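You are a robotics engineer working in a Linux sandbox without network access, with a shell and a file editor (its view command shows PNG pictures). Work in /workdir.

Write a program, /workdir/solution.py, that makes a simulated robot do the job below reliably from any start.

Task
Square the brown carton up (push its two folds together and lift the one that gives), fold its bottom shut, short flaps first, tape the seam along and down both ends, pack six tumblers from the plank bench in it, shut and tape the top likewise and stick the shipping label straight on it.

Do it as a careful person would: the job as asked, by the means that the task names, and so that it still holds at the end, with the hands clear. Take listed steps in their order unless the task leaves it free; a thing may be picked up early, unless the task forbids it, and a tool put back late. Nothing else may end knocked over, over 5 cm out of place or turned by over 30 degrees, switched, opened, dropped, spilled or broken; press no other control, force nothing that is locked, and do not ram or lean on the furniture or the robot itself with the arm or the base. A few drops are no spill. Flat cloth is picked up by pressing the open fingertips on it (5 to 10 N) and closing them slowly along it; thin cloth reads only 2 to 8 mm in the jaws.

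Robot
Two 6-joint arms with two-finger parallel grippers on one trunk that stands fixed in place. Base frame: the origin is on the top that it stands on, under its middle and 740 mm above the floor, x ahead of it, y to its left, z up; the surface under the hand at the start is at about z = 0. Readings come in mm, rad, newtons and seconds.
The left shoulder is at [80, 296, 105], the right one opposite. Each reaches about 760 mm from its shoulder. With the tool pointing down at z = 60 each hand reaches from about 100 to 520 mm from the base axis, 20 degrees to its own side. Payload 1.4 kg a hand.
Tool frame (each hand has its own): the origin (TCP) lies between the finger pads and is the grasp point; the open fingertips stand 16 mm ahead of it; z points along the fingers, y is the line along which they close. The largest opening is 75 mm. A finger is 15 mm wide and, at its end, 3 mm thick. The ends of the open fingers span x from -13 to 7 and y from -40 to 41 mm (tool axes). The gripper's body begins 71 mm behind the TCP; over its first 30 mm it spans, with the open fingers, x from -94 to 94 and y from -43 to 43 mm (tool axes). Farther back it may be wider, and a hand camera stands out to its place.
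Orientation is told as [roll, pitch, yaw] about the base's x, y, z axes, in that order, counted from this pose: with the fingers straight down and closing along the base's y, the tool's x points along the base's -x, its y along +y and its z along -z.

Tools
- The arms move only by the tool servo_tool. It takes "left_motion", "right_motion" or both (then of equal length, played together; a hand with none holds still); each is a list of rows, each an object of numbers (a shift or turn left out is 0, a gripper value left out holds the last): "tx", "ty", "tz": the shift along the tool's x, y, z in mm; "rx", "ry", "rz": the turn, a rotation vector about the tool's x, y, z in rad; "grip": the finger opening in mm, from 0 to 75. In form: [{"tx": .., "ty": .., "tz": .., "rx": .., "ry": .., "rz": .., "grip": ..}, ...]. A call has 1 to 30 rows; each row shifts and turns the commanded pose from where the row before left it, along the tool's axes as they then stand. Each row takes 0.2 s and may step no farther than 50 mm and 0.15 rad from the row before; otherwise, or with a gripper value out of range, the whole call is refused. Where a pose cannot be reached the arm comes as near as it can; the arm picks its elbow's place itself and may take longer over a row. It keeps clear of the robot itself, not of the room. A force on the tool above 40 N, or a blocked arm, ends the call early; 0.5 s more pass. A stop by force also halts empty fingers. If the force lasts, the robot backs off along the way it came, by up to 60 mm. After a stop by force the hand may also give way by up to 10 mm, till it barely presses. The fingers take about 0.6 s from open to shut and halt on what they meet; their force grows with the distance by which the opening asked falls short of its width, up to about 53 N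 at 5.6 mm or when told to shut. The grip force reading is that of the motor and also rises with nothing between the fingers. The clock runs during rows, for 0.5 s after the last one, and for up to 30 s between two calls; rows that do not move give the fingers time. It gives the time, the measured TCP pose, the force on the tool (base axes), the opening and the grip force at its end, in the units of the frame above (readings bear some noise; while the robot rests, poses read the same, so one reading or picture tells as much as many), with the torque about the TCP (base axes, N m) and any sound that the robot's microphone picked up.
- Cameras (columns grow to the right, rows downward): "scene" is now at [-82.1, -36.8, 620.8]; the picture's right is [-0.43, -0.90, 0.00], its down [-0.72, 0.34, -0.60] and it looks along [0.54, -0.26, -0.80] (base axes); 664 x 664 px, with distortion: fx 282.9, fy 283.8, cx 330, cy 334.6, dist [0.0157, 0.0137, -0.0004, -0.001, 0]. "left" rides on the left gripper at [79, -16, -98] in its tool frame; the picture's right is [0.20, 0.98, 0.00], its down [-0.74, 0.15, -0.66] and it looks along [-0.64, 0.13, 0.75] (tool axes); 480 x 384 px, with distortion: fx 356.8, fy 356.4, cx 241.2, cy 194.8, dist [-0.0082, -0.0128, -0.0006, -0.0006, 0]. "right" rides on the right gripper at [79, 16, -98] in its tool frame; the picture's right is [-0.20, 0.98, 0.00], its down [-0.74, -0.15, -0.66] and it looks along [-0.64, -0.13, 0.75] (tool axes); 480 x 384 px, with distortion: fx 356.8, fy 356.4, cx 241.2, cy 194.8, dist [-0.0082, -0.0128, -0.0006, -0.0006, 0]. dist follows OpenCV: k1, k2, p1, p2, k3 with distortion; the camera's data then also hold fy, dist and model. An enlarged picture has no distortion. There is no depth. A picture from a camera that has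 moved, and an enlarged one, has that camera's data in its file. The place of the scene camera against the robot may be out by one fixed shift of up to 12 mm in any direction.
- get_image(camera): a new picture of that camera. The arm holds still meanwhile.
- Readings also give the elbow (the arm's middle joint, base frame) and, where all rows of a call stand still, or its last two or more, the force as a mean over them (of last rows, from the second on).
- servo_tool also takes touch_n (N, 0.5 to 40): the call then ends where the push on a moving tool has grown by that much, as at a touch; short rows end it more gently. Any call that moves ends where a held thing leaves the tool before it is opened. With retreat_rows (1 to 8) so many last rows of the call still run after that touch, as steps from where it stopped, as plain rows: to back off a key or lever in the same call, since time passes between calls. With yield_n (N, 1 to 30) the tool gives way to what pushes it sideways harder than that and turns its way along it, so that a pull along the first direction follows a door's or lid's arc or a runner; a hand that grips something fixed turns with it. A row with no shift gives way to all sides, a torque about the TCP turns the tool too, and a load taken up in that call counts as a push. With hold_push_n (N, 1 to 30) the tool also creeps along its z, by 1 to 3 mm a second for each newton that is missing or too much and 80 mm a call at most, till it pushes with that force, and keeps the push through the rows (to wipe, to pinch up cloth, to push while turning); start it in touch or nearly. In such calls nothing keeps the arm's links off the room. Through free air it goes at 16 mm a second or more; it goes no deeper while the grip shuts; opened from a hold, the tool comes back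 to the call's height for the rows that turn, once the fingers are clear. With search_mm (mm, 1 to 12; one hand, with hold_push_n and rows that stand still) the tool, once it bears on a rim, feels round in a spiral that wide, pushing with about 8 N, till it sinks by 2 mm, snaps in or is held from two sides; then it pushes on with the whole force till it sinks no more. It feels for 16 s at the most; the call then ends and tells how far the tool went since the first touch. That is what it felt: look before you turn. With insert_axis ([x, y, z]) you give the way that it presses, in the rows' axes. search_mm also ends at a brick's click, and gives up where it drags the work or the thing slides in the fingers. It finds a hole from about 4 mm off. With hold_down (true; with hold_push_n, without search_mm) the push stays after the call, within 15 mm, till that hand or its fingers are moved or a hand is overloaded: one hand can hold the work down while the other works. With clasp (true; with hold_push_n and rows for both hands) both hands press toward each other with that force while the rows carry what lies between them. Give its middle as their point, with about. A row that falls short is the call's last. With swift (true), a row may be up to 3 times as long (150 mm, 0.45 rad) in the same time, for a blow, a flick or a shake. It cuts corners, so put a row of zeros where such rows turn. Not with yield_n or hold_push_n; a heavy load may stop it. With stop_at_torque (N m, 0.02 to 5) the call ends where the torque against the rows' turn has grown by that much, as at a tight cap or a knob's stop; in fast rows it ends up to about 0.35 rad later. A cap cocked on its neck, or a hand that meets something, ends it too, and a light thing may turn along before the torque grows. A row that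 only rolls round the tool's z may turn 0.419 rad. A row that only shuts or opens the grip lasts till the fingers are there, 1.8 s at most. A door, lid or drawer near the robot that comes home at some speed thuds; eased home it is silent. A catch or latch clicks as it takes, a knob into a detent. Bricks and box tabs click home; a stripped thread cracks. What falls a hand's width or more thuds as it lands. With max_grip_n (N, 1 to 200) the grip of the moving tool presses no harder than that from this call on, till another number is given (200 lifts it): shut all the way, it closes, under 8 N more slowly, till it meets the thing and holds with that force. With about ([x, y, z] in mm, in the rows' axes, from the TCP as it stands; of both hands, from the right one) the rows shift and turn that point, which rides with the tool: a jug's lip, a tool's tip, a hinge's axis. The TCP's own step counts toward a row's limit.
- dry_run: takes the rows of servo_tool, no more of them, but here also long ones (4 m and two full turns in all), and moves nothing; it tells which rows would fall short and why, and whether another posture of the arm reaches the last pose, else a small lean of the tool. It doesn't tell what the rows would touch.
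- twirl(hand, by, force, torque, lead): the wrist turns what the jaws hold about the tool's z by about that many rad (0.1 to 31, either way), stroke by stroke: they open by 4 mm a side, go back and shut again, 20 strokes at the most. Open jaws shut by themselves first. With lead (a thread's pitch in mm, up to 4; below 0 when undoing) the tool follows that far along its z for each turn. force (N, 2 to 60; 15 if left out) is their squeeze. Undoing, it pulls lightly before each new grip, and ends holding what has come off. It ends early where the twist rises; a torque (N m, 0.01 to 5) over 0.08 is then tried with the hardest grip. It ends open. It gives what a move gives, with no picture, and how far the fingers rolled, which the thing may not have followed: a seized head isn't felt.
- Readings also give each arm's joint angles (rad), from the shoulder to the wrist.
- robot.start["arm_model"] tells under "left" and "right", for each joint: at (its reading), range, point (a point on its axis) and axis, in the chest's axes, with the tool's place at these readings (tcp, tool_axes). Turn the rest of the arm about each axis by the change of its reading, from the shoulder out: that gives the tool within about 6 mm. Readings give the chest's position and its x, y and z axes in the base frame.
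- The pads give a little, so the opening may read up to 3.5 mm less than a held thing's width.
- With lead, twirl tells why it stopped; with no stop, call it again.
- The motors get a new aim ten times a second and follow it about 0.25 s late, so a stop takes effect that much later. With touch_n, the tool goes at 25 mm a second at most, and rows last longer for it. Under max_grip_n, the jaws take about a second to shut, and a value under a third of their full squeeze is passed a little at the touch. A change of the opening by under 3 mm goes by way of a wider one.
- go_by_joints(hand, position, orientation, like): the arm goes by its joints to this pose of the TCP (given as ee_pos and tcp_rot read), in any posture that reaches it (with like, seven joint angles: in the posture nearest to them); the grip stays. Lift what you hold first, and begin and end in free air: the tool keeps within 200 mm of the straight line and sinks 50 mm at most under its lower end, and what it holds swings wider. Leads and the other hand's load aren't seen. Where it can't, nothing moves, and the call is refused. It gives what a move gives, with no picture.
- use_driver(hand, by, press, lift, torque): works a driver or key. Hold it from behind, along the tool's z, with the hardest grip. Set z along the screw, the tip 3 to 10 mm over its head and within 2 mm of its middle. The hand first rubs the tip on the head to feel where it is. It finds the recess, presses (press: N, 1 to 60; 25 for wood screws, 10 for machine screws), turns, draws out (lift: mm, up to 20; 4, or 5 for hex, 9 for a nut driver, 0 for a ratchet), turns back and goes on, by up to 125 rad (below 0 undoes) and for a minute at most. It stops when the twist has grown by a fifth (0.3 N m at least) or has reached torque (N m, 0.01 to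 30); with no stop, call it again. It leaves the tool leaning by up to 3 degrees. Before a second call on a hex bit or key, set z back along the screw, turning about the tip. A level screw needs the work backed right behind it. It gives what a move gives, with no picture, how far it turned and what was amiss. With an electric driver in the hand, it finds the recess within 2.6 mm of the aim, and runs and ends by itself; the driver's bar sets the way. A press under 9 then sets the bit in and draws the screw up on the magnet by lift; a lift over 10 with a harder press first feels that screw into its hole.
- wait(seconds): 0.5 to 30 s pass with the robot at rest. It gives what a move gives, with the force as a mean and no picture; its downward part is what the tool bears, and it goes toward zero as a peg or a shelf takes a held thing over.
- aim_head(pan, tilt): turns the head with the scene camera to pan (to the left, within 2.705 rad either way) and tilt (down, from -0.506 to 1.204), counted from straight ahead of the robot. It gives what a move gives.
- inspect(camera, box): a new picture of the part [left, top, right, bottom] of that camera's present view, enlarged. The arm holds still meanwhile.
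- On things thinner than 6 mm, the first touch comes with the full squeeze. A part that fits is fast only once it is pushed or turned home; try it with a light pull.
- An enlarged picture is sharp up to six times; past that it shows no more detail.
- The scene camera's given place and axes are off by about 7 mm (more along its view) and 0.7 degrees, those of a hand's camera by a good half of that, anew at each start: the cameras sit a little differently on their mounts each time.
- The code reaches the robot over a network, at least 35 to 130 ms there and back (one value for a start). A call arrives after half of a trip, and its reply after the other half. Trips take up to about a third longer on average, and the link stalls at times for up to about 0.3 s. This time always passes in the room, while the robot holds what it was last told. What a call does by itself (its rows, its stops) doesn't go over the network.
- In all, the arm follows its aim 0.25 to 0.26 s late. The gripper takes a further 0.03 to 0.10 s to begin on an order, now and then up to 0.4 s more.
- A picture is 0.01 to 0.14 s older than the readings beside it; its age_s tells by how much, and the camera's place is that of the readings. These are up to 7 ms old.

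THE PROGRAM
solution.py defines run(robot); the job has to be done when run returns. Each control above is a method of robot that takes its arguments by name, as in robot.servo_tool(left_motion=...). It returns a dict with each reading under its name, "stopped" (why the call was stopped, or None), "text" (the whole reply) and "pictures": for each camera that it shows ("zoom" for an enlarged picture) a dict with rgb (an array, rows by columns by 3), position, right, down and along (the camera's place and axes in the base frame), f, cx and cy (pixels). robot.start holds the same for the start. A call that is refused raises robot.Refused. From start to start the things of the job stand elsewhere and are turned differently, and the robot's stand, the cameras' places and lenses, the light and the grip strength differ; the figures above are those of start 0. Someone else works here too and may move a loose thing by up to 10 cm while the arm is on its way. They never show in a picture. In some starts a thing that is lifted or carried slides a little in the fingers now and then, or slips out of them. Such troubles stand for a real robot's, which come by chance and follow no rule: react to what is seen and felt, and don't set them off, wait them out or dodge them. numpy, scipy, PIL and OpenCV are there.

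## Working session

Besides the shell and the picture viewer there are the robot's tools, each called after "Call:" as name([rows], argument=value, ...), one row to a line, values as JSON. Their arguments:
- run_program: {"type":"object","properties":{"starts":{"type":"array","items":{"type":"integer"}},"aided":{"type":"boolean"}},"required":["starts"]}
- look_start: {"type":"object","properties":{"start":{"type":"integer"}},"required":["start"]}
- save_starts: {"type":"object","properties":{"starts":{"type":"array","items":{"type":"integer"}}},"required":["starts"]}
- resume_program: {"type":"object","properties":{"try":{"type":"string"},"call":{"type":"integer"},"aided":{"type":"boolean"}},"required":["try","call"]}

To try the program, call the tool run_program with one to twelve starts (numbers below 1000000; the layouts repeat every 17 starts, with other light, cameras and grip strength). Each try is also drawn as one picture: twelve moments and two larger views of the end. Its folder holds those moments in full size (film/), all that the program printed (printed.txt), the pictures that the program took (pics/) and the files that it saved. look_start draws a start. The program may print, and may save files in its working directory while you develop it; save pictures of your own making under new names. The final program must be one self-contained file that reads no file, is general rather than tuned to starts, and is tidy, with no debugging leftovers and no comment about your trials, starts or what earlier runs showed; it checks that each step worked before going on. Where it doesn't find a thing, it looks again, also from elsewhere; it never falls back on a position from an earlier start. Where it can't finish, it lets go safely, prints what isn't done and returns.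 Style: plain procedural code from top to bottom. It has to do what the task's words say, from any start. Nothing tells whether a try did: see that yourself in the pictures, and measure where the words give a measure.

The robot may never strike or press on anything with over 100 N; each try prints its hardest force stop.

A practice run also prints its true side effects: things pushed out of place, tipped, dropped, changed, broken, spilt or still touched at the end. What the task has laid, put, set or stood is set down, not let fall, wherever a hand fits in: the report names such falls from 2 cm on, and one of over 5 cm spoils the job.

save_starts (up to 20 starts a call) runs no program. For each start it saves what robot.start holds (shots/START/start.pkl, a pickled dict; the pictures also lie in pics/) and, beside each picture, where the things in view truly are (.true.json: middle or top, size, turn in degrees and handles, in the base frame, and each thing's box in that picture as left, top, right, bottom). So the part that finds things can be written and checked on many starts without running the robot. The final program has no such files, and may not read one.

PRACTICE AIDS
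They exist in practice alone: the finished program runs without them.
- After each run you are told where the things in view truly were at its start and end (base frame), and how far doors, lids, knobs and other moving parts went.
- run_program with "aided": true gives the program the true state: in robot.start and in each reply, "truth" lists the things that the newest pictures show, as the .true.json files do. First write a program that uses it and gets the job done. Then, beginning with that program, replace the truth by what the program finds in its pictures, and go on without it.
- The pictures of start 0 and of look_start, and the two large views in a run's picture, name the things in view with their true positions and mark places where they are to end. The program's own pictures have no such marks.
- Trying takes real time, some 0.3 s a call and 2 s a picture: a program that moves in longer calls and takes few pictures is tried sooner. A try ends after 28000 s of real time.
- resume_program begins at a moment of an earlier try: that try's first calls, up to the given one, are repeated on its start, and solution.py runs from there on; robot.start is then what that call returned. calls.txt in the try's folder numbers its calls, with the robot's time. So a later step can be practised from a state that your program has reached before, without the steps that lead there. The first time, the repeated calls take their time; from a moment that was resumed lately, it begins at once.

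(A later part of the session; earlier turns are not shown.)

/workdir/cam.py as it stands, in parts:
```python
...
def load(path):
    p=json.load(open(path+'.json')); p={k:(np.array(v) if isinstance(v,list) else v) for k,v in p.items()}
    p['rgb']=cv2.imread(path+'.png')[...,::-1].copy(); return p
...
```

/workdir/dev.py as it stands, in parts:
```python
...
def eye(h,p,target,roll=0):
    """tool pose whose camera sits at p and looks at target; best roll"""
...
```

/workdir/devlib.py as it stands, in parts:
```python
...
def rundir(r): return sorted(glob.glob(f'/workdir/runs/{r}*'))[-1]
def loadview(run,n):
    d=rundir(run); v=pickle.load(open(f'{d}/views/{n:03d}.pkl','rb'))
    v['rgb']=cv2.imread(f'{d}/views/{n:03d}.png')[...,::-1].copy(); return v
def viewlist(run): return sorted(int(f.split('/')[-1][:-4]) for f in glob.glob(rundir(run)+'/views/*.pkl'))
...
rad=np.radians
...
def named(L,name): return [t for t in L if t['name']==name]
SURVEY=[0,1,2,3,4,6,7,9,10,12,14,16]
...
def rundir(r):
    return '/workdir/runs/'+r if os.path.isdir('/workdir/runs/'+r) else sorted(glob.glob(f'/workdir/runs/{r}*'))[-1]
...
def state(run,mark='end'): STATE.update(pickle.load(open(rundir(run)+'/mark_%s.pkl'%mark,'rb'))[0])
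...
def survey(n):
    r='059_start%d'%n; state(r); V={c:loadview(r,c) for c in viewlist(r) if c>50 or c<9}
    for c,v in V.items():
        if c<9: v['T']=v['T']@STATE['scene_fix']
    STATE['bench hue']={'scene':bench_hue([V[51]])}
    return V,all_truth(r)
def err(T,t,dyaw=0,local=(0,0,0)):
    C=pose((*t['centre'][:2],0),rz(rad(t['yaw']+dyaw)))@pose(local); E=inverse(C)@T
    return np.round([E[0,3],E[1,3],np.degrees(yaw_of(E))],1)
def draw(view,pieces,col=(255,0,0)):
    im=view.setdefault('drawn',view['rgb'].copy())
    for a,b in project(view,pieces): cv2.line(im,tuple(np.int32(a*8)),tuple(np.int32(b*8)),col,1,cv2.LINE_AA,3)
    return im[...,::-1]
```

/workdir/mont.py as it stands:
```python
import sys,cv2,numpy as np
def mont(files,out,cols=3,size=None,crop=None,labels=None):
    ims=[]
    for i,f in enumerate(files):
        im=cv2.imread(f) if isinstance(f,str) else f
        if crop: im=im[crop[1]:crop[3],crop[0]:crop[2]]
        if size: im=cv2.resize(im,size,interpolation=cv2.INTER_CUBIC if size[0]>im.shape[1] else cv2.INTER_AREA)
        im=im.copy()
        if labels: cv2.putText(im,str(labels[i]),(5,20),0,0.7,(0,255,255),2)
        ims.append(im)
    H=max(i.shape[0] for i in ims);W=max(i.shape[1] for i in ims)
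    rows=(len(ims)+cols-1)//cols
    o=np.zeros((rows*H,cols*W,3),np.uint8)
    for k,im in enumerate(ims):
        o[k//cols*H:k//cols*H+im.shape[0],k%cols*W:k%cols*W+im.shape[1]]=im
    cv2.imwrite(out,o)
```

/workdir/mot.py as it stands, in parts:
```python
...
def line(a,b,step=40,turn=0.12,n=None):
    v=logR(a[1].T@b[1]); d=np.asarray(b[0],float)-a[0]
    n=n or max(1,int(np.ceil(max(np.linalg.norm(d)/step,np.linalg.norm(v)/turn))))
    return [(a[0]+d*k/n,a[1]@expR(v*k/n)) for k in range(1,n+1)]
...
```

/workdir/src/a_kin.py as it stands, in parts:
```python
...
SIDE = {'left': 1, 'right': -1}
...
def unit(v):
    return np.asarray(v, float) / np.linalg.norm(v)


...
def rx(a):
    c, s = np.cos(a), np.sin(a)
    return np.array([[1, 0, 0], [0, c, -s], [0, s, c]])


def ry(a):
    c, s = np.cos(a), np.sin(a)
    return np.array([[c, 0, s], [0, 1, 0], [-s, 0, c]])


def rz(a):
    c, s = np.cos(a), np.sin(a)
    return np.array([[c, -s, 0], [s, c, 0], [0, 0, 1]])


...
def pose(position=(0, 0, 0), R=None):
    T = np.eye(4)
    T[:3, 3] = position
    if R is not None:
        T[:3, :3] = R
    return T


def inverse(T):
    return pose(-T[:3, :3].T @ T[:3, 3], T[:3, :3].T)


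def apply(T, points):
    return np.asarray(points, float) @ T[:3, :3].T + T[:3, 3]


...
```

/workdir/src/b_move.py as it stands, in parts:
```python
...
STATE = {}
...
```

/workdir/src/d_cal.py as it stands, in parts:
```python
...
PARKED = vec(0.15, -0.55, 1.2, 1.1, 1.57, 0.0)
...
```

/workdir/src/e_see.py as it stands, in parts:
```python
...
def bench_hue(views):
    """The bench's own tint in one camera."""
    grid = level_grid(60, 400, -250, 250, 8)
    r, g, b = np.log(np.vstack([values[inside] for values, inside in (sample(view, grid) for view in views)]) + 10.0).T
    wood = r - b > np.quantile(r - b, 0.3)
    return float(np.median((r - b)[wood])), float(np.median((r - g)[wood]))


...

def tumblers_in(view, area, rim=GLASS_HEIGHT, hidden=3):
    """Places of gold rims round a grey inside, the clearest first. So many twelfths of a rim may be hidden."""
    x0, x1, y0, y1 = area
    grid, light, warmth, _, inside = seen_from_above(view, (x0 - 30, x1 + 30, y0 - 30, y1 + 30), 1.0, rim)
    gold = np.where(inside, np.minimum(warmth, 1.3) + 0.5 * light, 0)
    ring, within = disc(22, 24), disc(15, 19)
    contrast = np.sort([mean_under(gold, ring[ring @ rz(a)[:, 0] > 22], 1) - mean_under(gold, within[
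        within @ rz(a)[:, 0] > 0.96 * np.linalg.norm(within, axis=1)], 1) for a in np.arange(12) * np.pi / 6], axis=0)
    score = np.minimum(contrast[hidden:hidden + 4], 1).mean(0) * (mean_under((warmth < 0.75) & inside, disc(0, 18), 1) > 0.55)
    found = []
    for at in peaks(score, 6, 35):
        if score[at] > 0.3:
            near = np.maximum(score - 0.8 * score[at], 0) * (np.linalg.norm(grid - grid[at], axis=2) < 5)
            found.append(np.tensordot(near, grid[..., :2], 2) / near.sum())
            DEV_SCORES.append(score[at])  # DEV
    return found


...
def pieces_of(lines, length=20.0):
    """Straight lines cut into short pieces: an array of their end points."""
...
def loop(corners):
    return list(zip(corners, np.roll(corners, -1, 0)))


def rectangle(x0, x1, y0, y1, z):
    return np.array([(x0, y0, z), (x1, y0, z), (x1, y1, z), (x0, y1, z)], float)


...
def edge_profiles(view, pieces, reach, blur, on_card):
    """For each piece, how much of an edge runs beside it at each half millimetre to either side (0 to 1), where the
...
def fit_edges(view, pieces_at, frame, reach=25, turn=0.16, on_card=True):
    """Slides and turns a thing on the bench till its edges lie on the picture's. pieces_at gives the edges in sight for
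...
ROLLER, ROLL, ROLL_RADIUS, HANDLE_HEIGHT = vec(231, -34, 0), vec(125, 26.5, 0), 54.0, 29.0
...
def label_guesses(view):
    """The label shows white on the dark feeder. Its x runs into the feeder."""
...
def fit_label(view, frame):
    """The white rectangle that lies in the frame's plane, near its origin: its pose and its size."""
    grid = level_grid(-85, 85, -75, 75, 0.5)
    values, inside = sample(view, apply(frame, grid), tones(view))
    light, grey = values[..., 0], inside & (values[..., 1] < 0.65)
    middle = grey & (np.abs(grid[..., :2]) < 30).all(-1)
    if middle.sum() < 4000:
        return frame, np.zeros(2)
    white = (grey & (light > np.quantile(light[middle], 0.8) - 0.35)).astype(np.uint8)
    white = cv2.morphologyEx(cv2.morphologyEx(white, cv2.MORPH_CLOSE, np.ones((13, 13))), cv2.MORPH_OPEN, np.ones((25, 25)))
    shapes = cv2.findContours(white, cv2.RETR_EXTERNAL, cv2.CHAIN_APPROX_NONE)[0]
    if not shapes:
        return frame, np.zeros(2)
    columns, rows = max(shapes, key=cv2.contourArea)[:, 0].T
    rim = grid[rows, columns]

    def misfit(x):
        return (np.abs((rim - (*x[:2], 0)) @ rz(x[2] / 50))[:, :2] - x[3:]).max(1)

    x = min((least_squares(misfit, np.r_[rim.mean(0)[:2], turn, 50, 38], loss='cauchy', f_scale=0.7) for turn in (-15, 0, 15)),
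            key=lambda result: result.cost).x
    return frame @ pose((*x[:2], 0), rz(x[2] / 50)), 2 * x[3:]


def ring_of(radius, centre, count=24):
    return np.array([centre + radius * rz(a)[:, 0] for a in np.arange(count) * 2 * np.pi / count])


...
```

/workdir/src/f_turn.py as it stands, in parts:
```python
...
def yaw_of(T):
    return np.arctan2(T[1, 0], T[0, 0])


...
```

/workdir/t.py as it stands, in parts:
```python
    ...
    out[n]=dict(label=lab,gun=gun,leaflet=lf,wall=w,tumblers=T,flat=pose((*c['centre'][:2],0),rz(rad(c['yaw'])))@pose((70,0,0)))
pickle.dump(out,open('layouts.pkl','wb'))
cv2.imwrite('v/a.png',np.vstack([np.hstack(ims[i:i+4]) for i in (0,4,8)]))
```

View /workdir/v/a.png

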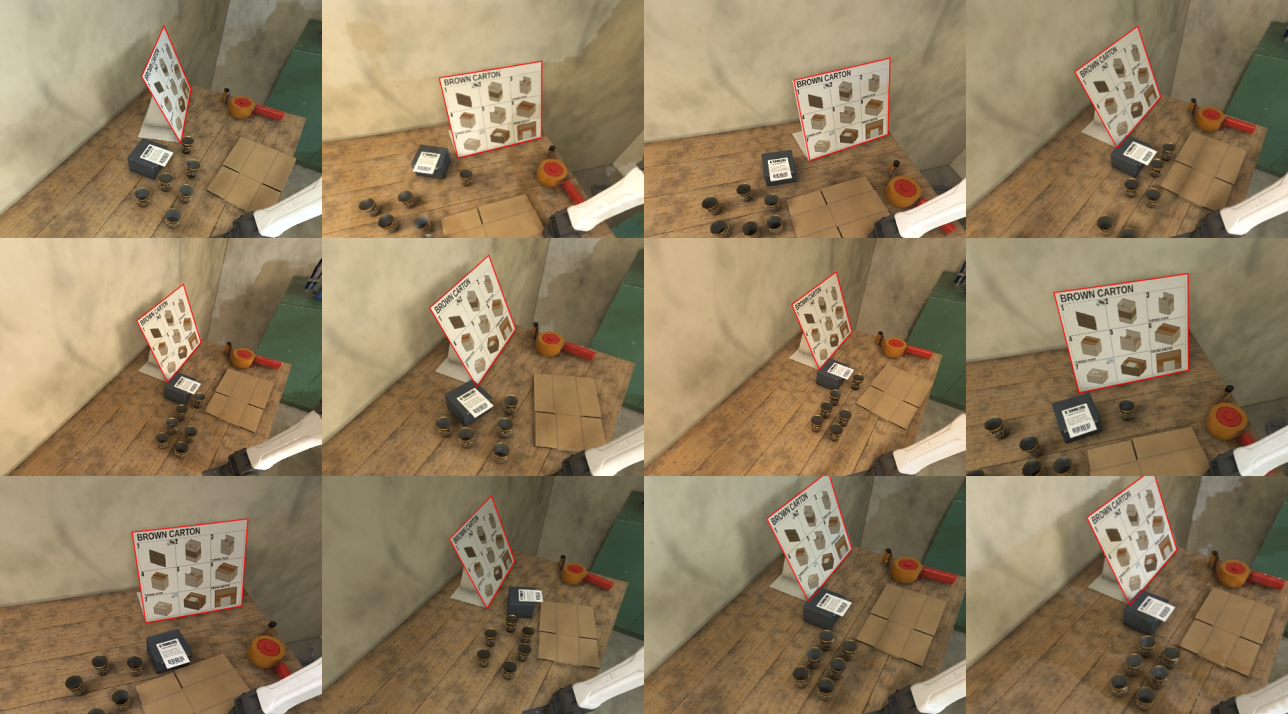

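```bash
cd /workdir && sed -i 's/cv2.MORPH_CLOSE, np.ones((13, 13))), cv2.MORPH_OPEN, np.ones((25, 25)))/cv2.MORPH_CLOSE, np.ones((23, 23))), cv2.MORPH_OPEN, np.ones((25, 25)))/' src/e_see.py && cat > t2.py <<'E'
from devlib import *
for n in SURVEY:
    V,L=survey(n); o=V[51]
    g=label_guesses(o); c=named(L,'shipping label')[0]
    res=[(k,)+fit_label(V[k],g[0][1]) for k in V if k>50]
    print(n,*['%d %s %s'%(k,err(lab,c,90),s.round()) for k,lab,s in res if s[0]>70])
E
python3 t2.py; cat > plan.py <<'E'
from devlib import *
P=pickle.load(open('layouts.pkl','rb'))
def px(p): p=np.asarray(p); return np.stack([250-p[...,1]*.36,350-p[...,0]*.36],-1).astype(np.int32)
def poly(im,T,x0,x1,y0,y1,col): cv2.polylines(im,[px(apply(T,rectangle(x0,x1,y0,y1,0)))],True,col,1)
def chart(L,im=None):
    im=np.full((420,600,3),255,np.uint8)
    for k in range(-900,901,100): cv2.line(im,tuple(px((k,900))),tuple(px((k,-1000))),(225,225,225)); cv2.line(im,tuple(px((-200,k))),tuple(px((1000,k))),(225,225,225))
    for c,r in (((0,0),45),((60,300),50),((60,-300),50)): cv2.circle(im,tuple(px(c)),int(r*.36),(0,0,0),-1)
    poly(im,L['wall'],0,5,-900,900,(255,0,0)); poly(im,L['leaflet'],0,193,-210,210,(120,120,120)); poly(im,L['label'],-26,92,-60,60,(0,0,0)); poly(im,L['label'],-50,50,-38,38,(0,160,0))
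    poly(im,L['flat'],-170,-30,-115,115,(0,90,180)); poly(im,L['flat'],-30,170,-115,115,(0,90,180))
    poly(im,L['gun'],-64,70,-11,11,(0,0,255)); cv2.circle(im,tuple(px(apply(L['gun'],ROLL))),19,(0,120,255)); cv2.circle(im,tuple(px(apply(L['gun'],ROLLER))),4,(0,0,0))
    for t in L['tumblers']: cv2.circle(im,tuple(px(t)),9,(0,150,150),-1)
    poly(im,pose((190,-35,0),rz(rad(10))),-104,104,-74,74,(255,0,255))
    return im
if __name__=='__main__':
    ims=[]
    for n,L in P.items():
        im=chart(L); cv2.putText(im,str(n),(5,25),0,.9,(0,0,0),2); ims.append(im[:400,60:580])
    cv2.imwrite('v/a.png',np.vstack([np.hstack(ims[i:i+4]) for i in (0,4,8)]))
E
python3 plan.py
```

```text
0 51 [2.7 0.8 0.1] [100.  75.] 53 [-9.5  1.3 -0. ] [77. 75.] 55 [2.6 0.9 0.1] [100.  75.] 57 [-9.5  1.4 -0. ] [77. 75.]
1 51 [-2.9  0.4 -0.2] [101.  76.] 56 [-2.9  0.4 -0.3] [101.  76.]
2 51 [-1.2  1.  -0.2] [101.  76.] 52 [-2.2  0.6 -0.2] [101.  76.] 56 [-1.2  1.  -0.1] [101.  76.] 57 [-2.2  0.5 -0.2] [101.  76.]
3 51 [ 0.7 -0.3  0.1] [100.  76.] 52 [-0.3 -0.  -0.1] [100.  76.] 53 [-0.2  0.1  0.1] [100.  76.] 55 [ 0.5 -0.3  0.1] [100.  76.] 56 [-0.3 -0.  -0.1] [100.  76.] 57 [-0.2  0.1  0.1] [100.  76.]
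4 51 [-1.5  1.4 -0.4] [101.  76.] 52 [-2.5  2.2 -0.4] [100.  76.] 53 [-2.4  2.  -0.4] [100.  76.] 55 [-1.5  1.5 -0.5] [101.  76.] 56 [-2.4  2.1 -0.4] [100.  76.] 57 [-2.4  2.  -0.4] [100.  76.]
6 51 [-1.1 -0.6 -0.3] [100.  76.] 53 [-12.6  -6.3  -0.3] [79. 64.] 55 [-1.1 -0.6 -0.3] [100.  76.] 57 [-12.7  -6.3  -0.2] [79. 64.]
7 51 [-1.9  0.   0.1] [100.  76.] 52 [-2.7  0.8 -0.2] [100.  76.] 53 [-2.6  0.6 -0.3] [100.  76.] 55 [-1.6  0.  -0. ] [100.  76.] 56 [-2.7  0.8 -0.2] [100.  76.] 57 [-2.6  0.7 -0.3] [100.  76.]
9 51 [ 1.   0.8 -0.3] [100.  75.] 52 [ 0.4  0.5 -0.3] [100.  75.] 56 [ 1.   0.7 -0.3] [100.  75.] 57 [ 0.3  0.5 -0.4] [100.  75.]
10 51 [-0.2  0.5 -0.2] [100.  75.] 52 [-0.9  0.3 -0.1] [100.  75.] 54 [-1.   0.3 -0.1] [100.  75.] 56 [-0.1  0.6 -0.2] [100.  75.] 57 [-1.   0.3 -0.1] [100.  75.] 59 [-1.3  0.2 -0.1] [100.  75.] 60 [-1.   0.3 -0.1] [100.  75.]
12 51 [ 0.5  2.6 -0.1] [100.  75.] 52 [ 0.2  3.7 -0.2] [99. 75.] 53 [ 0.1  3.8 -0.3] [99. 75.] 55 [ 0.6  2.6 -0.2] [99. 75.] 56 [ 0.2  3.7 -0.2] [99. 75.] 57 [ 0.2  3.8 -0.3] [99. 75.]
14 51 [2.  0.7 0.1] [100.  76.] 52 [ 1.2  1.2 -0. ] [100.  76.] 53 [ 1.3  1.2 -0. ] [100.  76.] 55 [2.  0.7 0. ] [100.  76.] 56 [ 1.2  1.3 -0.1] [100.  76.] 57 [ 1.3  1.2 -0. ] [100.  76.]
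16 51 [-0.5  3.6 -0.8] [101.  76.] 52 [-1.1  4.1 -0.4] [100.  75.] 53 [-1.1  4.2 -0.4] [100.  75.] 55 [-0.5  3.6 -0.7] [100.  76.] 56 [-1.1  4.1 -0.4] [100.  75.] 57 [-1.1  4.2 -0.4] [100.  75.]
```

View /workdir/v/a.png

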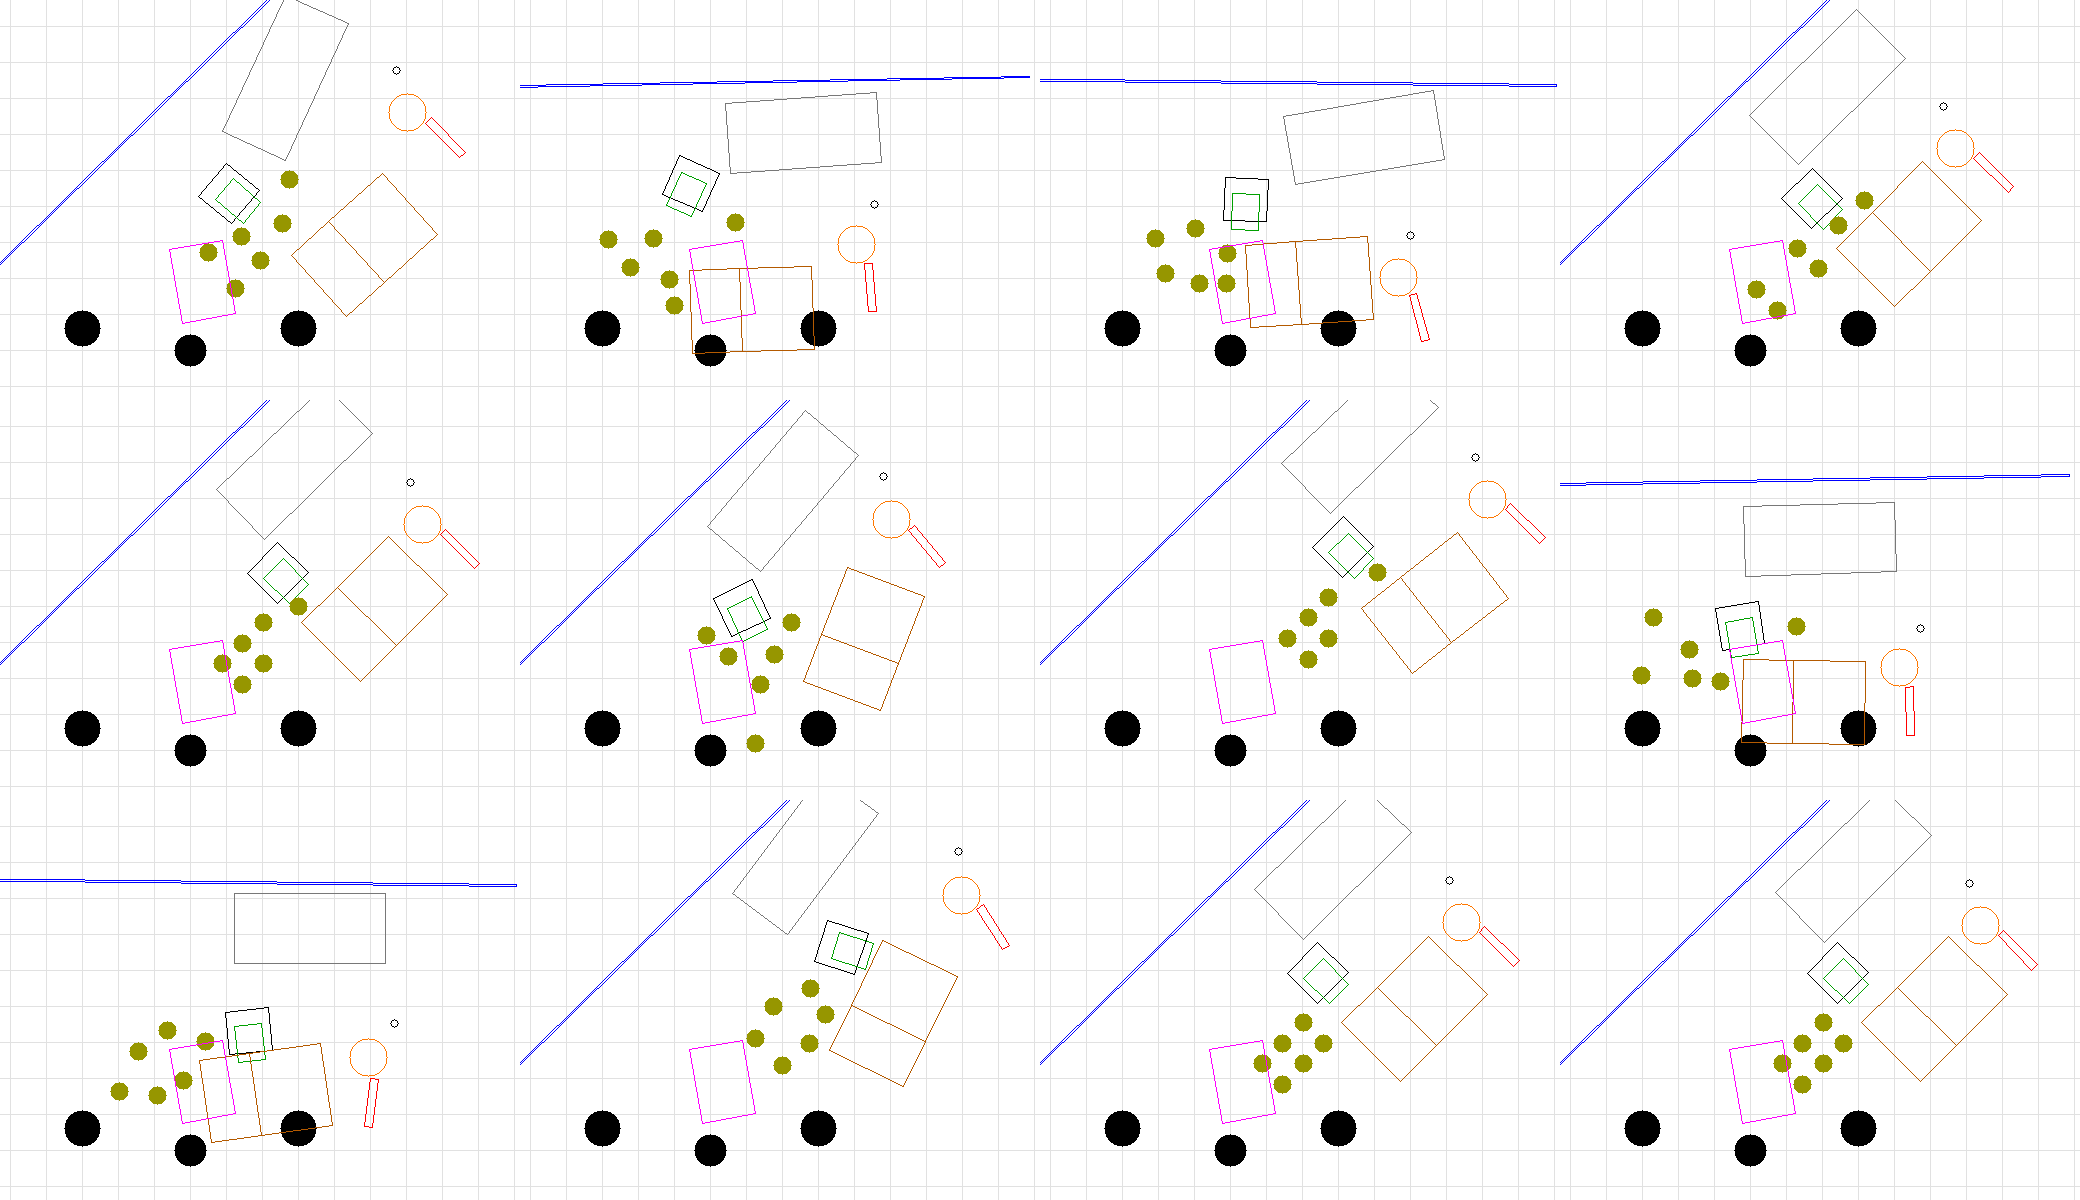

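```bash
cd /workdir
python3 - <<'E'
from devlib import *
for r in ('020','027','028','030','035','036','038','040','043','044','046','053','058'):
    out=[]
    for c in viewlist(r):
        v=pickle.load(open(f'{rundir(r)}/views/{c:03d}.pkl','rb'))
        if v['name']=='scene':
            parked=sum(np.abs(v['q'][h]-PARKED).max()<0.2 for h in SIDE)
            out.append('%d%s'%(c,'*'*parked))
    print(r,*out)
v=loadview('036',viewlist('036')[-1]); 
for t in v['truth']:
    if 'carton' in t['name']: print(t)
E
```

```text
020 107 109 111 113 117* 119* 121* 123**
027 127 131 133 135 139**
028 142 144 146 148 150 152
030 162** 165 167 176*
035 204 206 210 215
036 226** 230 234 236 238 241 245 247 249 252 254**
038 306** 313* 330** 337* 354** 361* 366** 369* 372** 375* 378** 381 383
040 372** 378 381 384 389 391 393
043 379 382 385 393 399 402 404 412 414 420 425 427 431 436 439 441 446 451 454 460 463 465**
044 420 427 431 434 436 441 446 449 453 456 458**
046 477 479 481 483 487 489 491 493 495 497 510* 511*
053 479 501 529 536*
058 610* 613* 615* 617* 619* 625 627 630 633 638**
{'name': 'brown carton', 'centre': [195.0, 68.0, 47.0], 'size': [200.0, 91.0, 4.0], 'yaw': -1.0, 'tilt': 88, 'foot_top_z': [2.0, 93.0]}
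{'name': 'brown carton inside', 'top': [195.0, -6.0, 11.0], 'size': [188.0, 128.0], 'yaw': -1.0}
{'name': 'brown carton front top flap', 'centre': [195.0, 70.0, 129.0], 'handles': [[195.0, 70.0, 156.0]], 'moves': 'turns', 'axis': [1.0, -0.01, 0.0], 'pivot': [195.0, 69.0, 93.0], 'now': 1.5, 'shut_open': [90.0, 0.0]}
{'name': 'brown carton back top flap', 'centre': [194.0, -72.0, 134.0], 'handles': [[194.0, -70.0, 161.0]], 'moves': 'turns', 'axis': [-1.0, 0.01, 0.0], 'pivot': [194.0, -74.0, 98.0], 'now': 1.5, 'shut_open': [90.0, 0.0]}
{'name': 'brown carton right top flap', 'centre': [297.0, -2.0, 128.0], 'handles': [[297.0, -1.0, 155.0]], 'moves': 'turns', 'axis': [-0.01, -1.0, 0.04], 'pivot': [296.0, -4.0, 92.0], 'now': -0.2, 'shut_open': [90.0, 0.0]}
```

```bash
cd /workdir && cat > t2.py <<'E'
from devlib import *
ims=[]
for r,c in (('020',123),('027',139),('028',152),('030',162),('030',176),('036',226),('036',241),('036',254),('038',366),('043',414),('044',458),('053',536)):
    v=loadview(r,c); im=cv2.resize(v['rgb'][...,::-1],(440,440),interpolation=cv2.INTER_AREA); cv2.putText(im,'%s %d'%(r,c),(5,20),0,.6,(255,255,255),2); ims.append(im)
cv2.imwrite('v/a.png',np.vstack([np.hstack(ims[i:i+4]) for i in (0,4,8)]))
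E
python3 t2.py
```

```text
(no output)
```

View /workdir/v/a.png

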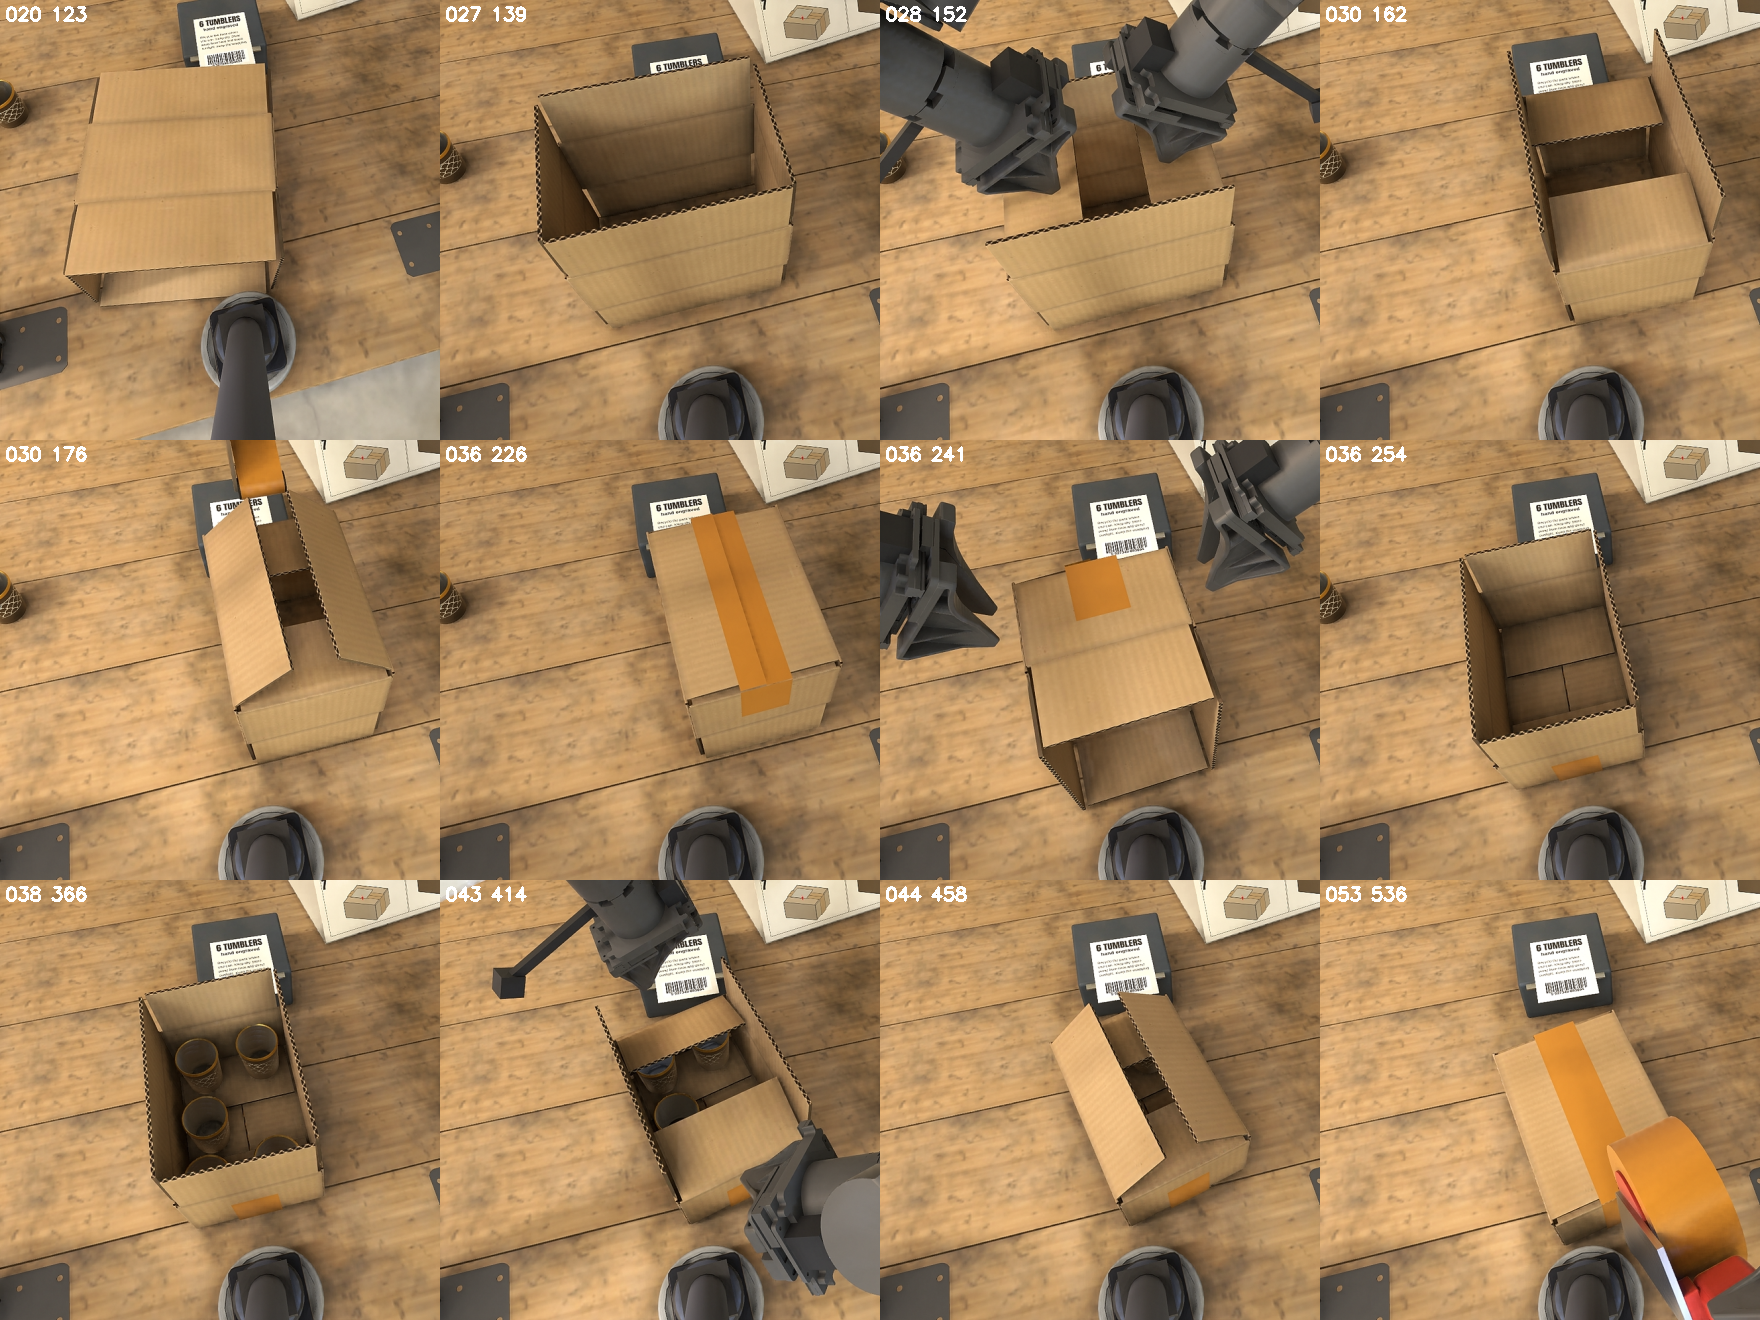

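```bash
cd /workdir && cat > src/e_see2.py <<'E'


# ---------------------------------------------------------------- seeing the carton

def carton_panels(height, lie=np.eye(3), lower=(0, 0), upper=(0, 0, 0, 0)):
    """The corners of the carton's walls and flaps over its place on the bench, and its edges. The body's middle is that
    high; flap angles are in degrees, the short flaps' first."""
    panels, edges = [], []
    for k, (normal, half, width, hinge) in enumerate(((X, 103, 70, 43), (-X, 103, 70, 43), (Y, 73, 101, 47), (-Y, 73, 101, 47))):
        along = np.cross(Z, normal)
        panels.append([half * normal + a * width * along + b * hinge * Z for a, b in ((1, 1), (1, -1), (-1, -1), (-1, 1))])
        edges += loop(panels[-1])[::2] * (k > 1)
        for s, angle in ((-1, lower[k // 2]), (1, upper[k])):
            fold = np.radians(angle)
            base, out = half * normal + s * hinge * Z, 70 * (s * np.cos(fold) * Z - np.sin(fold) * normal)
            panels.append([base + a * (width - 3) * along + b * out for a, b in ((1, 0), (1, 1), (-1, 1), (-1, 0))])
            edges += loop(panels[-1])[:4 if angle > 20 else 3]
    lay = pose(height * Z, lie)
    return apply(lay, panels), apply(lay, pieces_of(edges, 24))


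def in_sight(view, frame, panels, pieces):
    """Those pieces of a thing that none of its panels hides."""
    middles = pieces.mean(1)
    rays = apply(inverse(frame), view['T'][:3, 3]) - middles
    rays /= np.linalg.norm(rays, axis=1, keepdims=True)
    seen = np.ones(len(pieces), bool)
    for corners in panels:
        a, b = corners[1] - corners[0], corners[3] - corners[0]
        normal = unit(np.cross(a, b))
        depth = (corners[0] - middles) @ normal
        reach = depth / (rays @ normal + 1e-9)
        shares = (middles + reach[:, None] * rays - corners[0]) @ np.column_stack([a / (a @ a), b / (b @ b)])
        seen &= ~((reach > 0) & (np.abs(depth) > 2.5) & (np.abs(shares - 0.5) < 0.52).all(1))
    return apply(frame, pieces[seen])


def fit_carton(view, shape, frame, reach=25, turn=0.16):
    """The place of the carton in that shape near the frame, and how well it fits."""
    model = carton_panels(**shape)
    return fit_edges(view, lambda T: in_sight(view, T, *model), frame, reach, turn)


def flap_angles(view, shape, frame, flaps):
    """The shape with these of its upper flaps folded as far as the picture shows."""
    for k in flaps:
        def support(angle):
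            upper = [angle if j == k else other for j, other in enumerate(shape['upper'])]
            panels = carton_panels(**shape | {'upper': upper})[0]
            pieces = in_sight(view, frame, panels, pieces_of(loop(panels[3 * k + 2])[:3], 12))
            profiles = edge_profiles(view, pieces, 4, 0.8, True)[0] if len(pieces) else np.zeros((1, 17))
            return profiles[:, 4:13].max(1).sum() / max(len(pieces), 12), upper

        shape = shape | {'upper': max(map(support, range(-10, 104, 3)))[1]}
    return shape


TUBE = {'height': 74, 'lie': rx(np.pi / 2)}
STANDING = {'height': 117}
HALF_FOLDED = STANDING | {'upper': (84, 84, 0, 0)}
BOTTOM_FOLDED = STANDING | {'upper': (84, 84, 47, 47)}
BOTTOM_TAPED = STANDING | {'upper': (90, 90, 90, 90)}
ON_END = {'height': 104, 'lie': ry(np.pi / 2), 'upper': (90, 90, 90, 90)}
UPRIGHT = {'height': 49, 'lower': (90, 90)}
TOP_CREASED = UPRIGHT | {'upper': (66, 66, 0, 0)}
TOP_FOLDED = UPRIGHT | {'upper': (87, 87, 52, 52)}
TOP_TAPED = UPRIGHT | {'upper': (90, 90, 90, 90)}
E
cat > t2.py <<'E'
from devlib import *
import time
ims=[]; rng=np.random.default_rng(0)
SH=dict(TUBE=TUBE,STANDING=STANDING,HALF_FOLDED=HALF_FOLDED,BOTTOM_FOLDED=BOTTOM_FOLDED,BOTTOM_TAPED=BOTTOM_TAPED,ON_END=ON_END,UPRIGHT=UPRIGHT,TOP_CREASED=TOP_CREASED,TOP_FOLDED=TOP_FOLDED,TOP_TAPED=TOP_TAPED)
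for r,c,sh,g,fl in (('020',123,TUBE,(180,40,80),()),('027',139,STANDING,(196,-7,90),()),('028',152,HALF_FOLDED,(195,-8,91),(0,1)),('030',162,HALF_FOLDED,(200,-68,0),(0,1)),('030',176,BOTTOM_FOLDED,(208,-69,0),(2,3)),('036',226,BOTTOM_TAPED,(214,-78,2),(2,3)),('036',241,ON_END,(200,-3,0),()),('036',254,UPRIGHT,(195,-6,-1),()),('038',366,UPRIGHT,(196,-6,-1),()),('043',414,TOP_CREASED,(198,-38,11),(0,1)),('044',458,TOP_FOLDED,(198,-38,13),(2,3)),('053',536,TOP_TAPED,(177,-35,10),(2,3))):
    v=loadview(r,c); v['name']='scene'; STATE['bench hue']={'scene':bench_hue([v])}
    G=pose((*g[:2],0),rz(rad(g[2]))); out=[]; t0=time.time()
    for k in range(3):
        F,s=fit_carton(v,sh,G@pose((*rng.uniform(-20,20,2),0),rz(rng.uniform(-.15,.15)))); E=inverse(G)@F; out.append('%.0f %.0f %.1f s%.2f'%(*E[:2,3],np.degrees(yaw_of(E)),s))
    t1=time.time()-t0
    s2=flap_angles(v,sh,F,fl)
    print(r,c,'|'.join(out),s2.get('upper'),[t['now'] for t in v['truth'] if 'now' in t and 'flap' in t['name'] and t['now']>5],round(t1/3,1),'others',{k[:9]:round(fit_carton(v,o,G)[1],2) for k,o in SH.items() if o is not sh and fit_carton(v,o,G)[1]>s-0.2})
    im=cv2.resize(draw(v,in_sight(v,F,*carton_panels(**s2)),(0,0,255)),(440,440),interpolation=cv2.INTER_AREA); ims.append(im)
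cv2.imwrite('v/a.png',np.vstack([np.hstack(ims[i:i+4]) for i in (0,4,8)]))
E
python3 t2.py
```

```text
020 123 -6 4 -0.3 s0.80|-6 4 -0.4 s0.80|-6 4 -0.2 s0.80 None [] 0.3 others {}
027 139 2 5 -0.0 s0.86|1 5 0.1 s0.86|2 4 -0.1 s0.86 None [] 0.5 others {'HALF_FOLD': np.float64(0.68)}
028 152 1 4 -0.9 s0.76|1 4 -1.0 s0.80|1 4 -1.1 s0.78 [98, 98, 0, 0] [84.0, 83.0] 0.3 others {}
030 162 0 2 0.6 s0.80|-2 2 1.1 s0.75|-1 3 1.2 s0.81 [86, 74, 0, 0] [84.1, 82.9] 0.5 others {'STANDING': np.float64(0.76)}
030 176 -4 1 0.1 s0.82|-3 1 -0.1 s0.82|-3 1 -0.0 s0.82 [84, 84, 47, 47] [86.7, 46.8, 48.3, 86.5] 0.4 others {'BOTTOM_TA': np.float64(0.63)}
036 226 -6 3 -0.4 s0.72|-5 3 -0.2 s0.71|-6 3 -0.2 s0.72 [90, 90, 41, 92] [90.0, 89.7, 89.7, 87.9] 0.4 others {'BOTTOM_FO': np.float64(0.54)}
036 241 -14 1 3.2 s0.95|-13 1 2.9 s0.95|-13 1 3.3 s0.95 (90, 90, 90, 90) [89.7, 87.8, 89.9] 0.3 others {}
036 254 -4 7 0.7 s0.83|-4 7 0.6 s0.83|-4 7 0.7 s0.83 None [] 0.5 others {'TOP_CREAS': np.float64(0.71)}
038 366 -3 7 0.8 s0.79|-3 7 0.5 s0.79|-4 7 0.8 s0.79 None [] 0.5 others {'HALF_FOLD': np.float64(0.62), 'BOTTOM_FO': np.float64(0.65), 'BOTTOM_TA': np.float64(0.71), 'TOP_CREAS': np.float64(0.72)}
043 414 -3 5 1.1 s0.86|-2 5 1.0 s0.86|-2 4 2.1 s0.85 [65, 68, 0, 0] [65.1, 66.7, 89.6] 0.5 others {}
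044 458 -3 5 -0.2 s0.88|-3 5 -0.1 s0.87|-3 5 -0.3 s0.87 [87, 87, 50, 53] [52.3, 51.3] 0.3 others {}
053 536 -3 4 -0.0 s0.48|-4 4 -0.2 s0.49|-4 4 -0.1 s0.49 [90, 90, 44, 53] [89.7, 89.8, 89.4, 89.7, 89.1, 89.1, 89.6] 0.2 others {'TUBE': np.float64(0.29), 'HALF_FOLD': np.float64(0.29), 'BOTTOM_FO': np.float64(0.32), 'BOTTOM_TA': np.float64(0.3), 'ON_END': np.float64(0.39), 'TOP_CREAS': np.float64(0.3), 'TOP_FOLDE': np.float64(0.44)}
```

View /workdir/v/a.png

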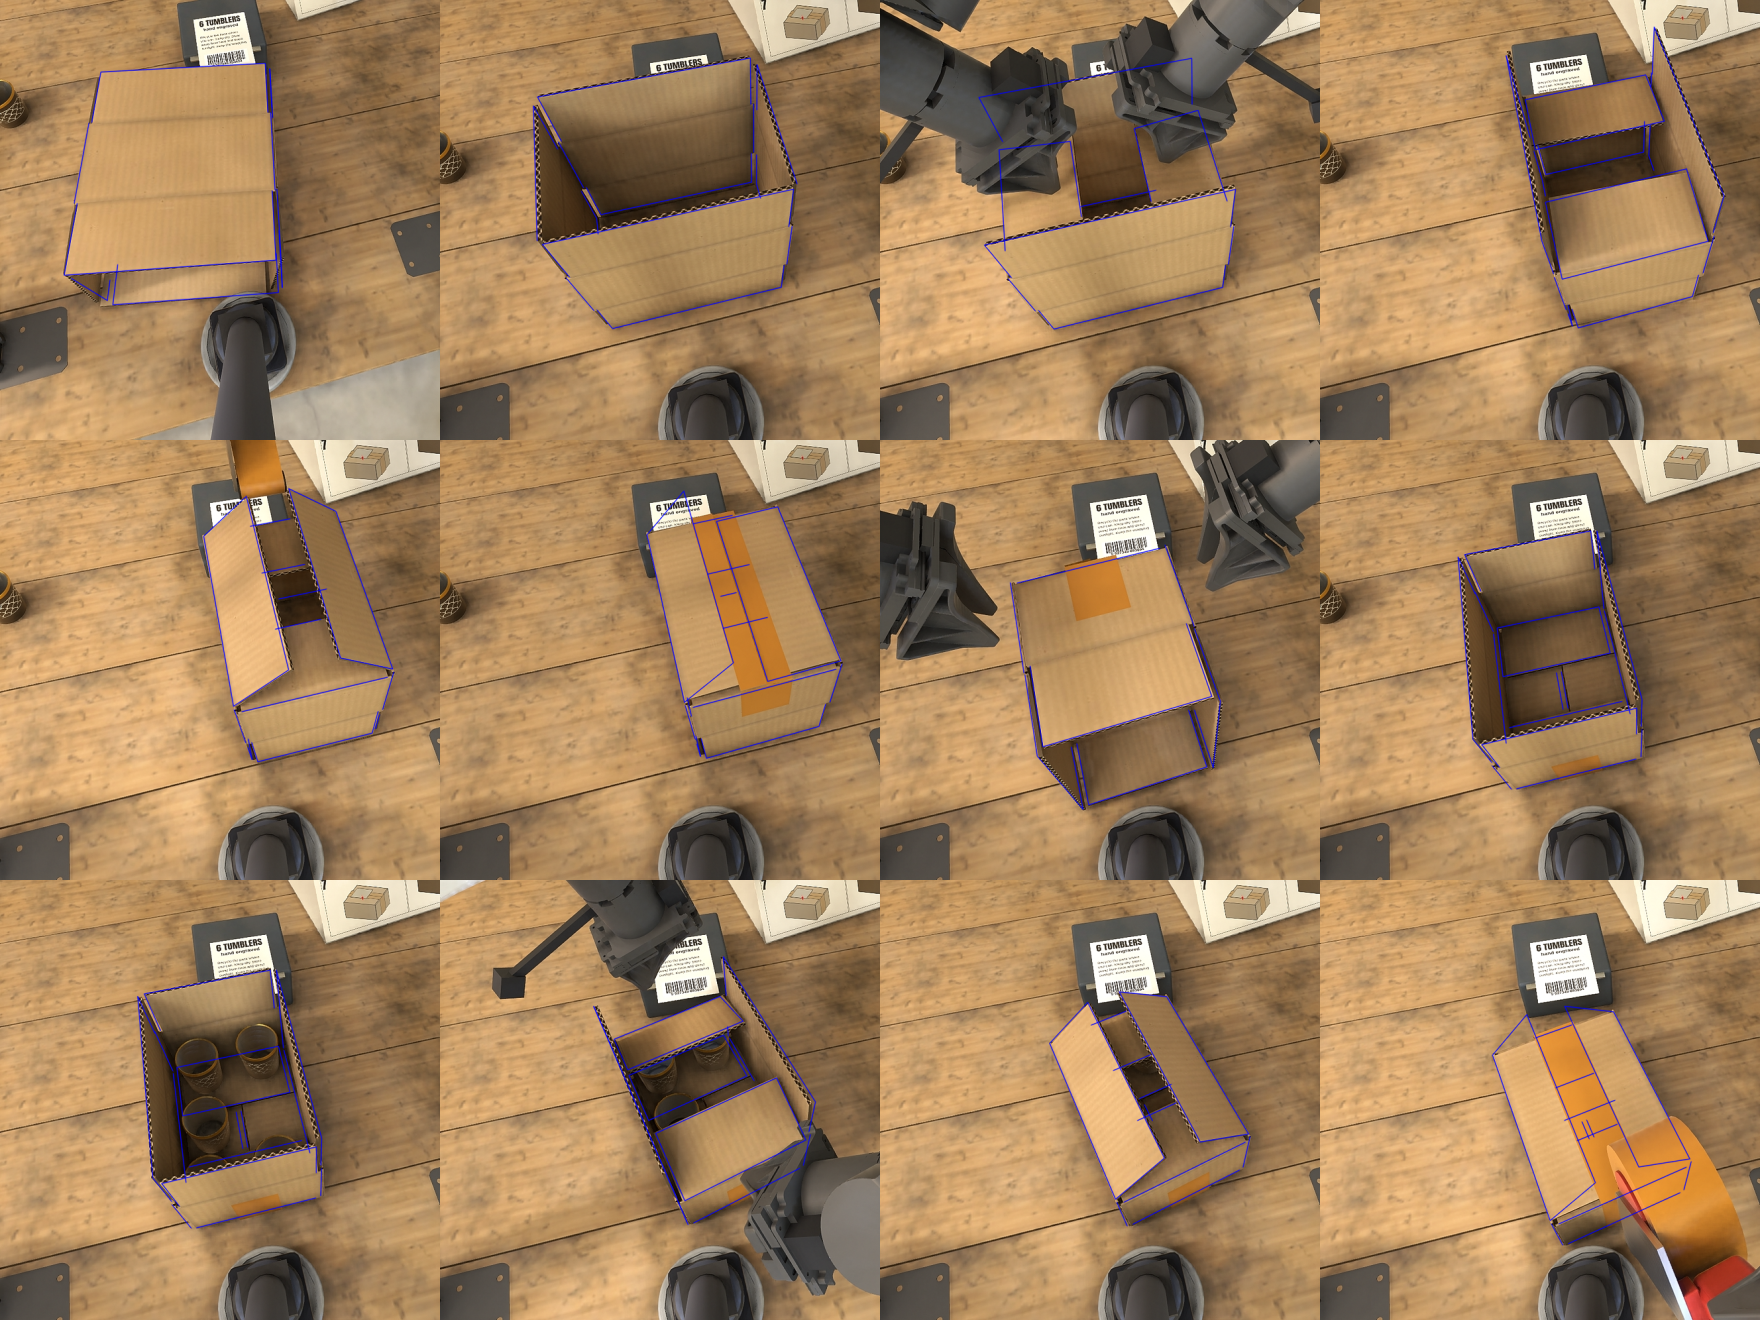

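```bash
cd /workdir && cat > t2.py <<'E'
from devlib import *
ims=[]
for r,c in (('030',176),('046',479),('046',481),('053',501)):
    state(r); v=loadview(r,c); grip=STATE.get('gun grip',STATE.get('grip')); G=v['hands']['right']@inverse(grip)
    P=[loop(ring_of(54,ROLL+z*Z)) for z in (-24,24)]+[loop(ring_of(12,ROLLER+z*Z,8)) for z in (-24,24)]
    draw(v,apply(G,np.vstack(P)),(0,0,255)); print(apply(G,ROLLER))
    ims.append(cv2.resize(v['drawn'][...,::-1],(480,480),interpolation=cv2.INTER_AREA))
cv2.imwrite('v/a.png',np.hstack(ims))
E
python3 t2.py
```

```text
[347.99 -68.96 174.2 ]
[281.09 -19.33 107.45]
[276.16 -21.99 114.02]
[218.75 -31.4  112.13]
```

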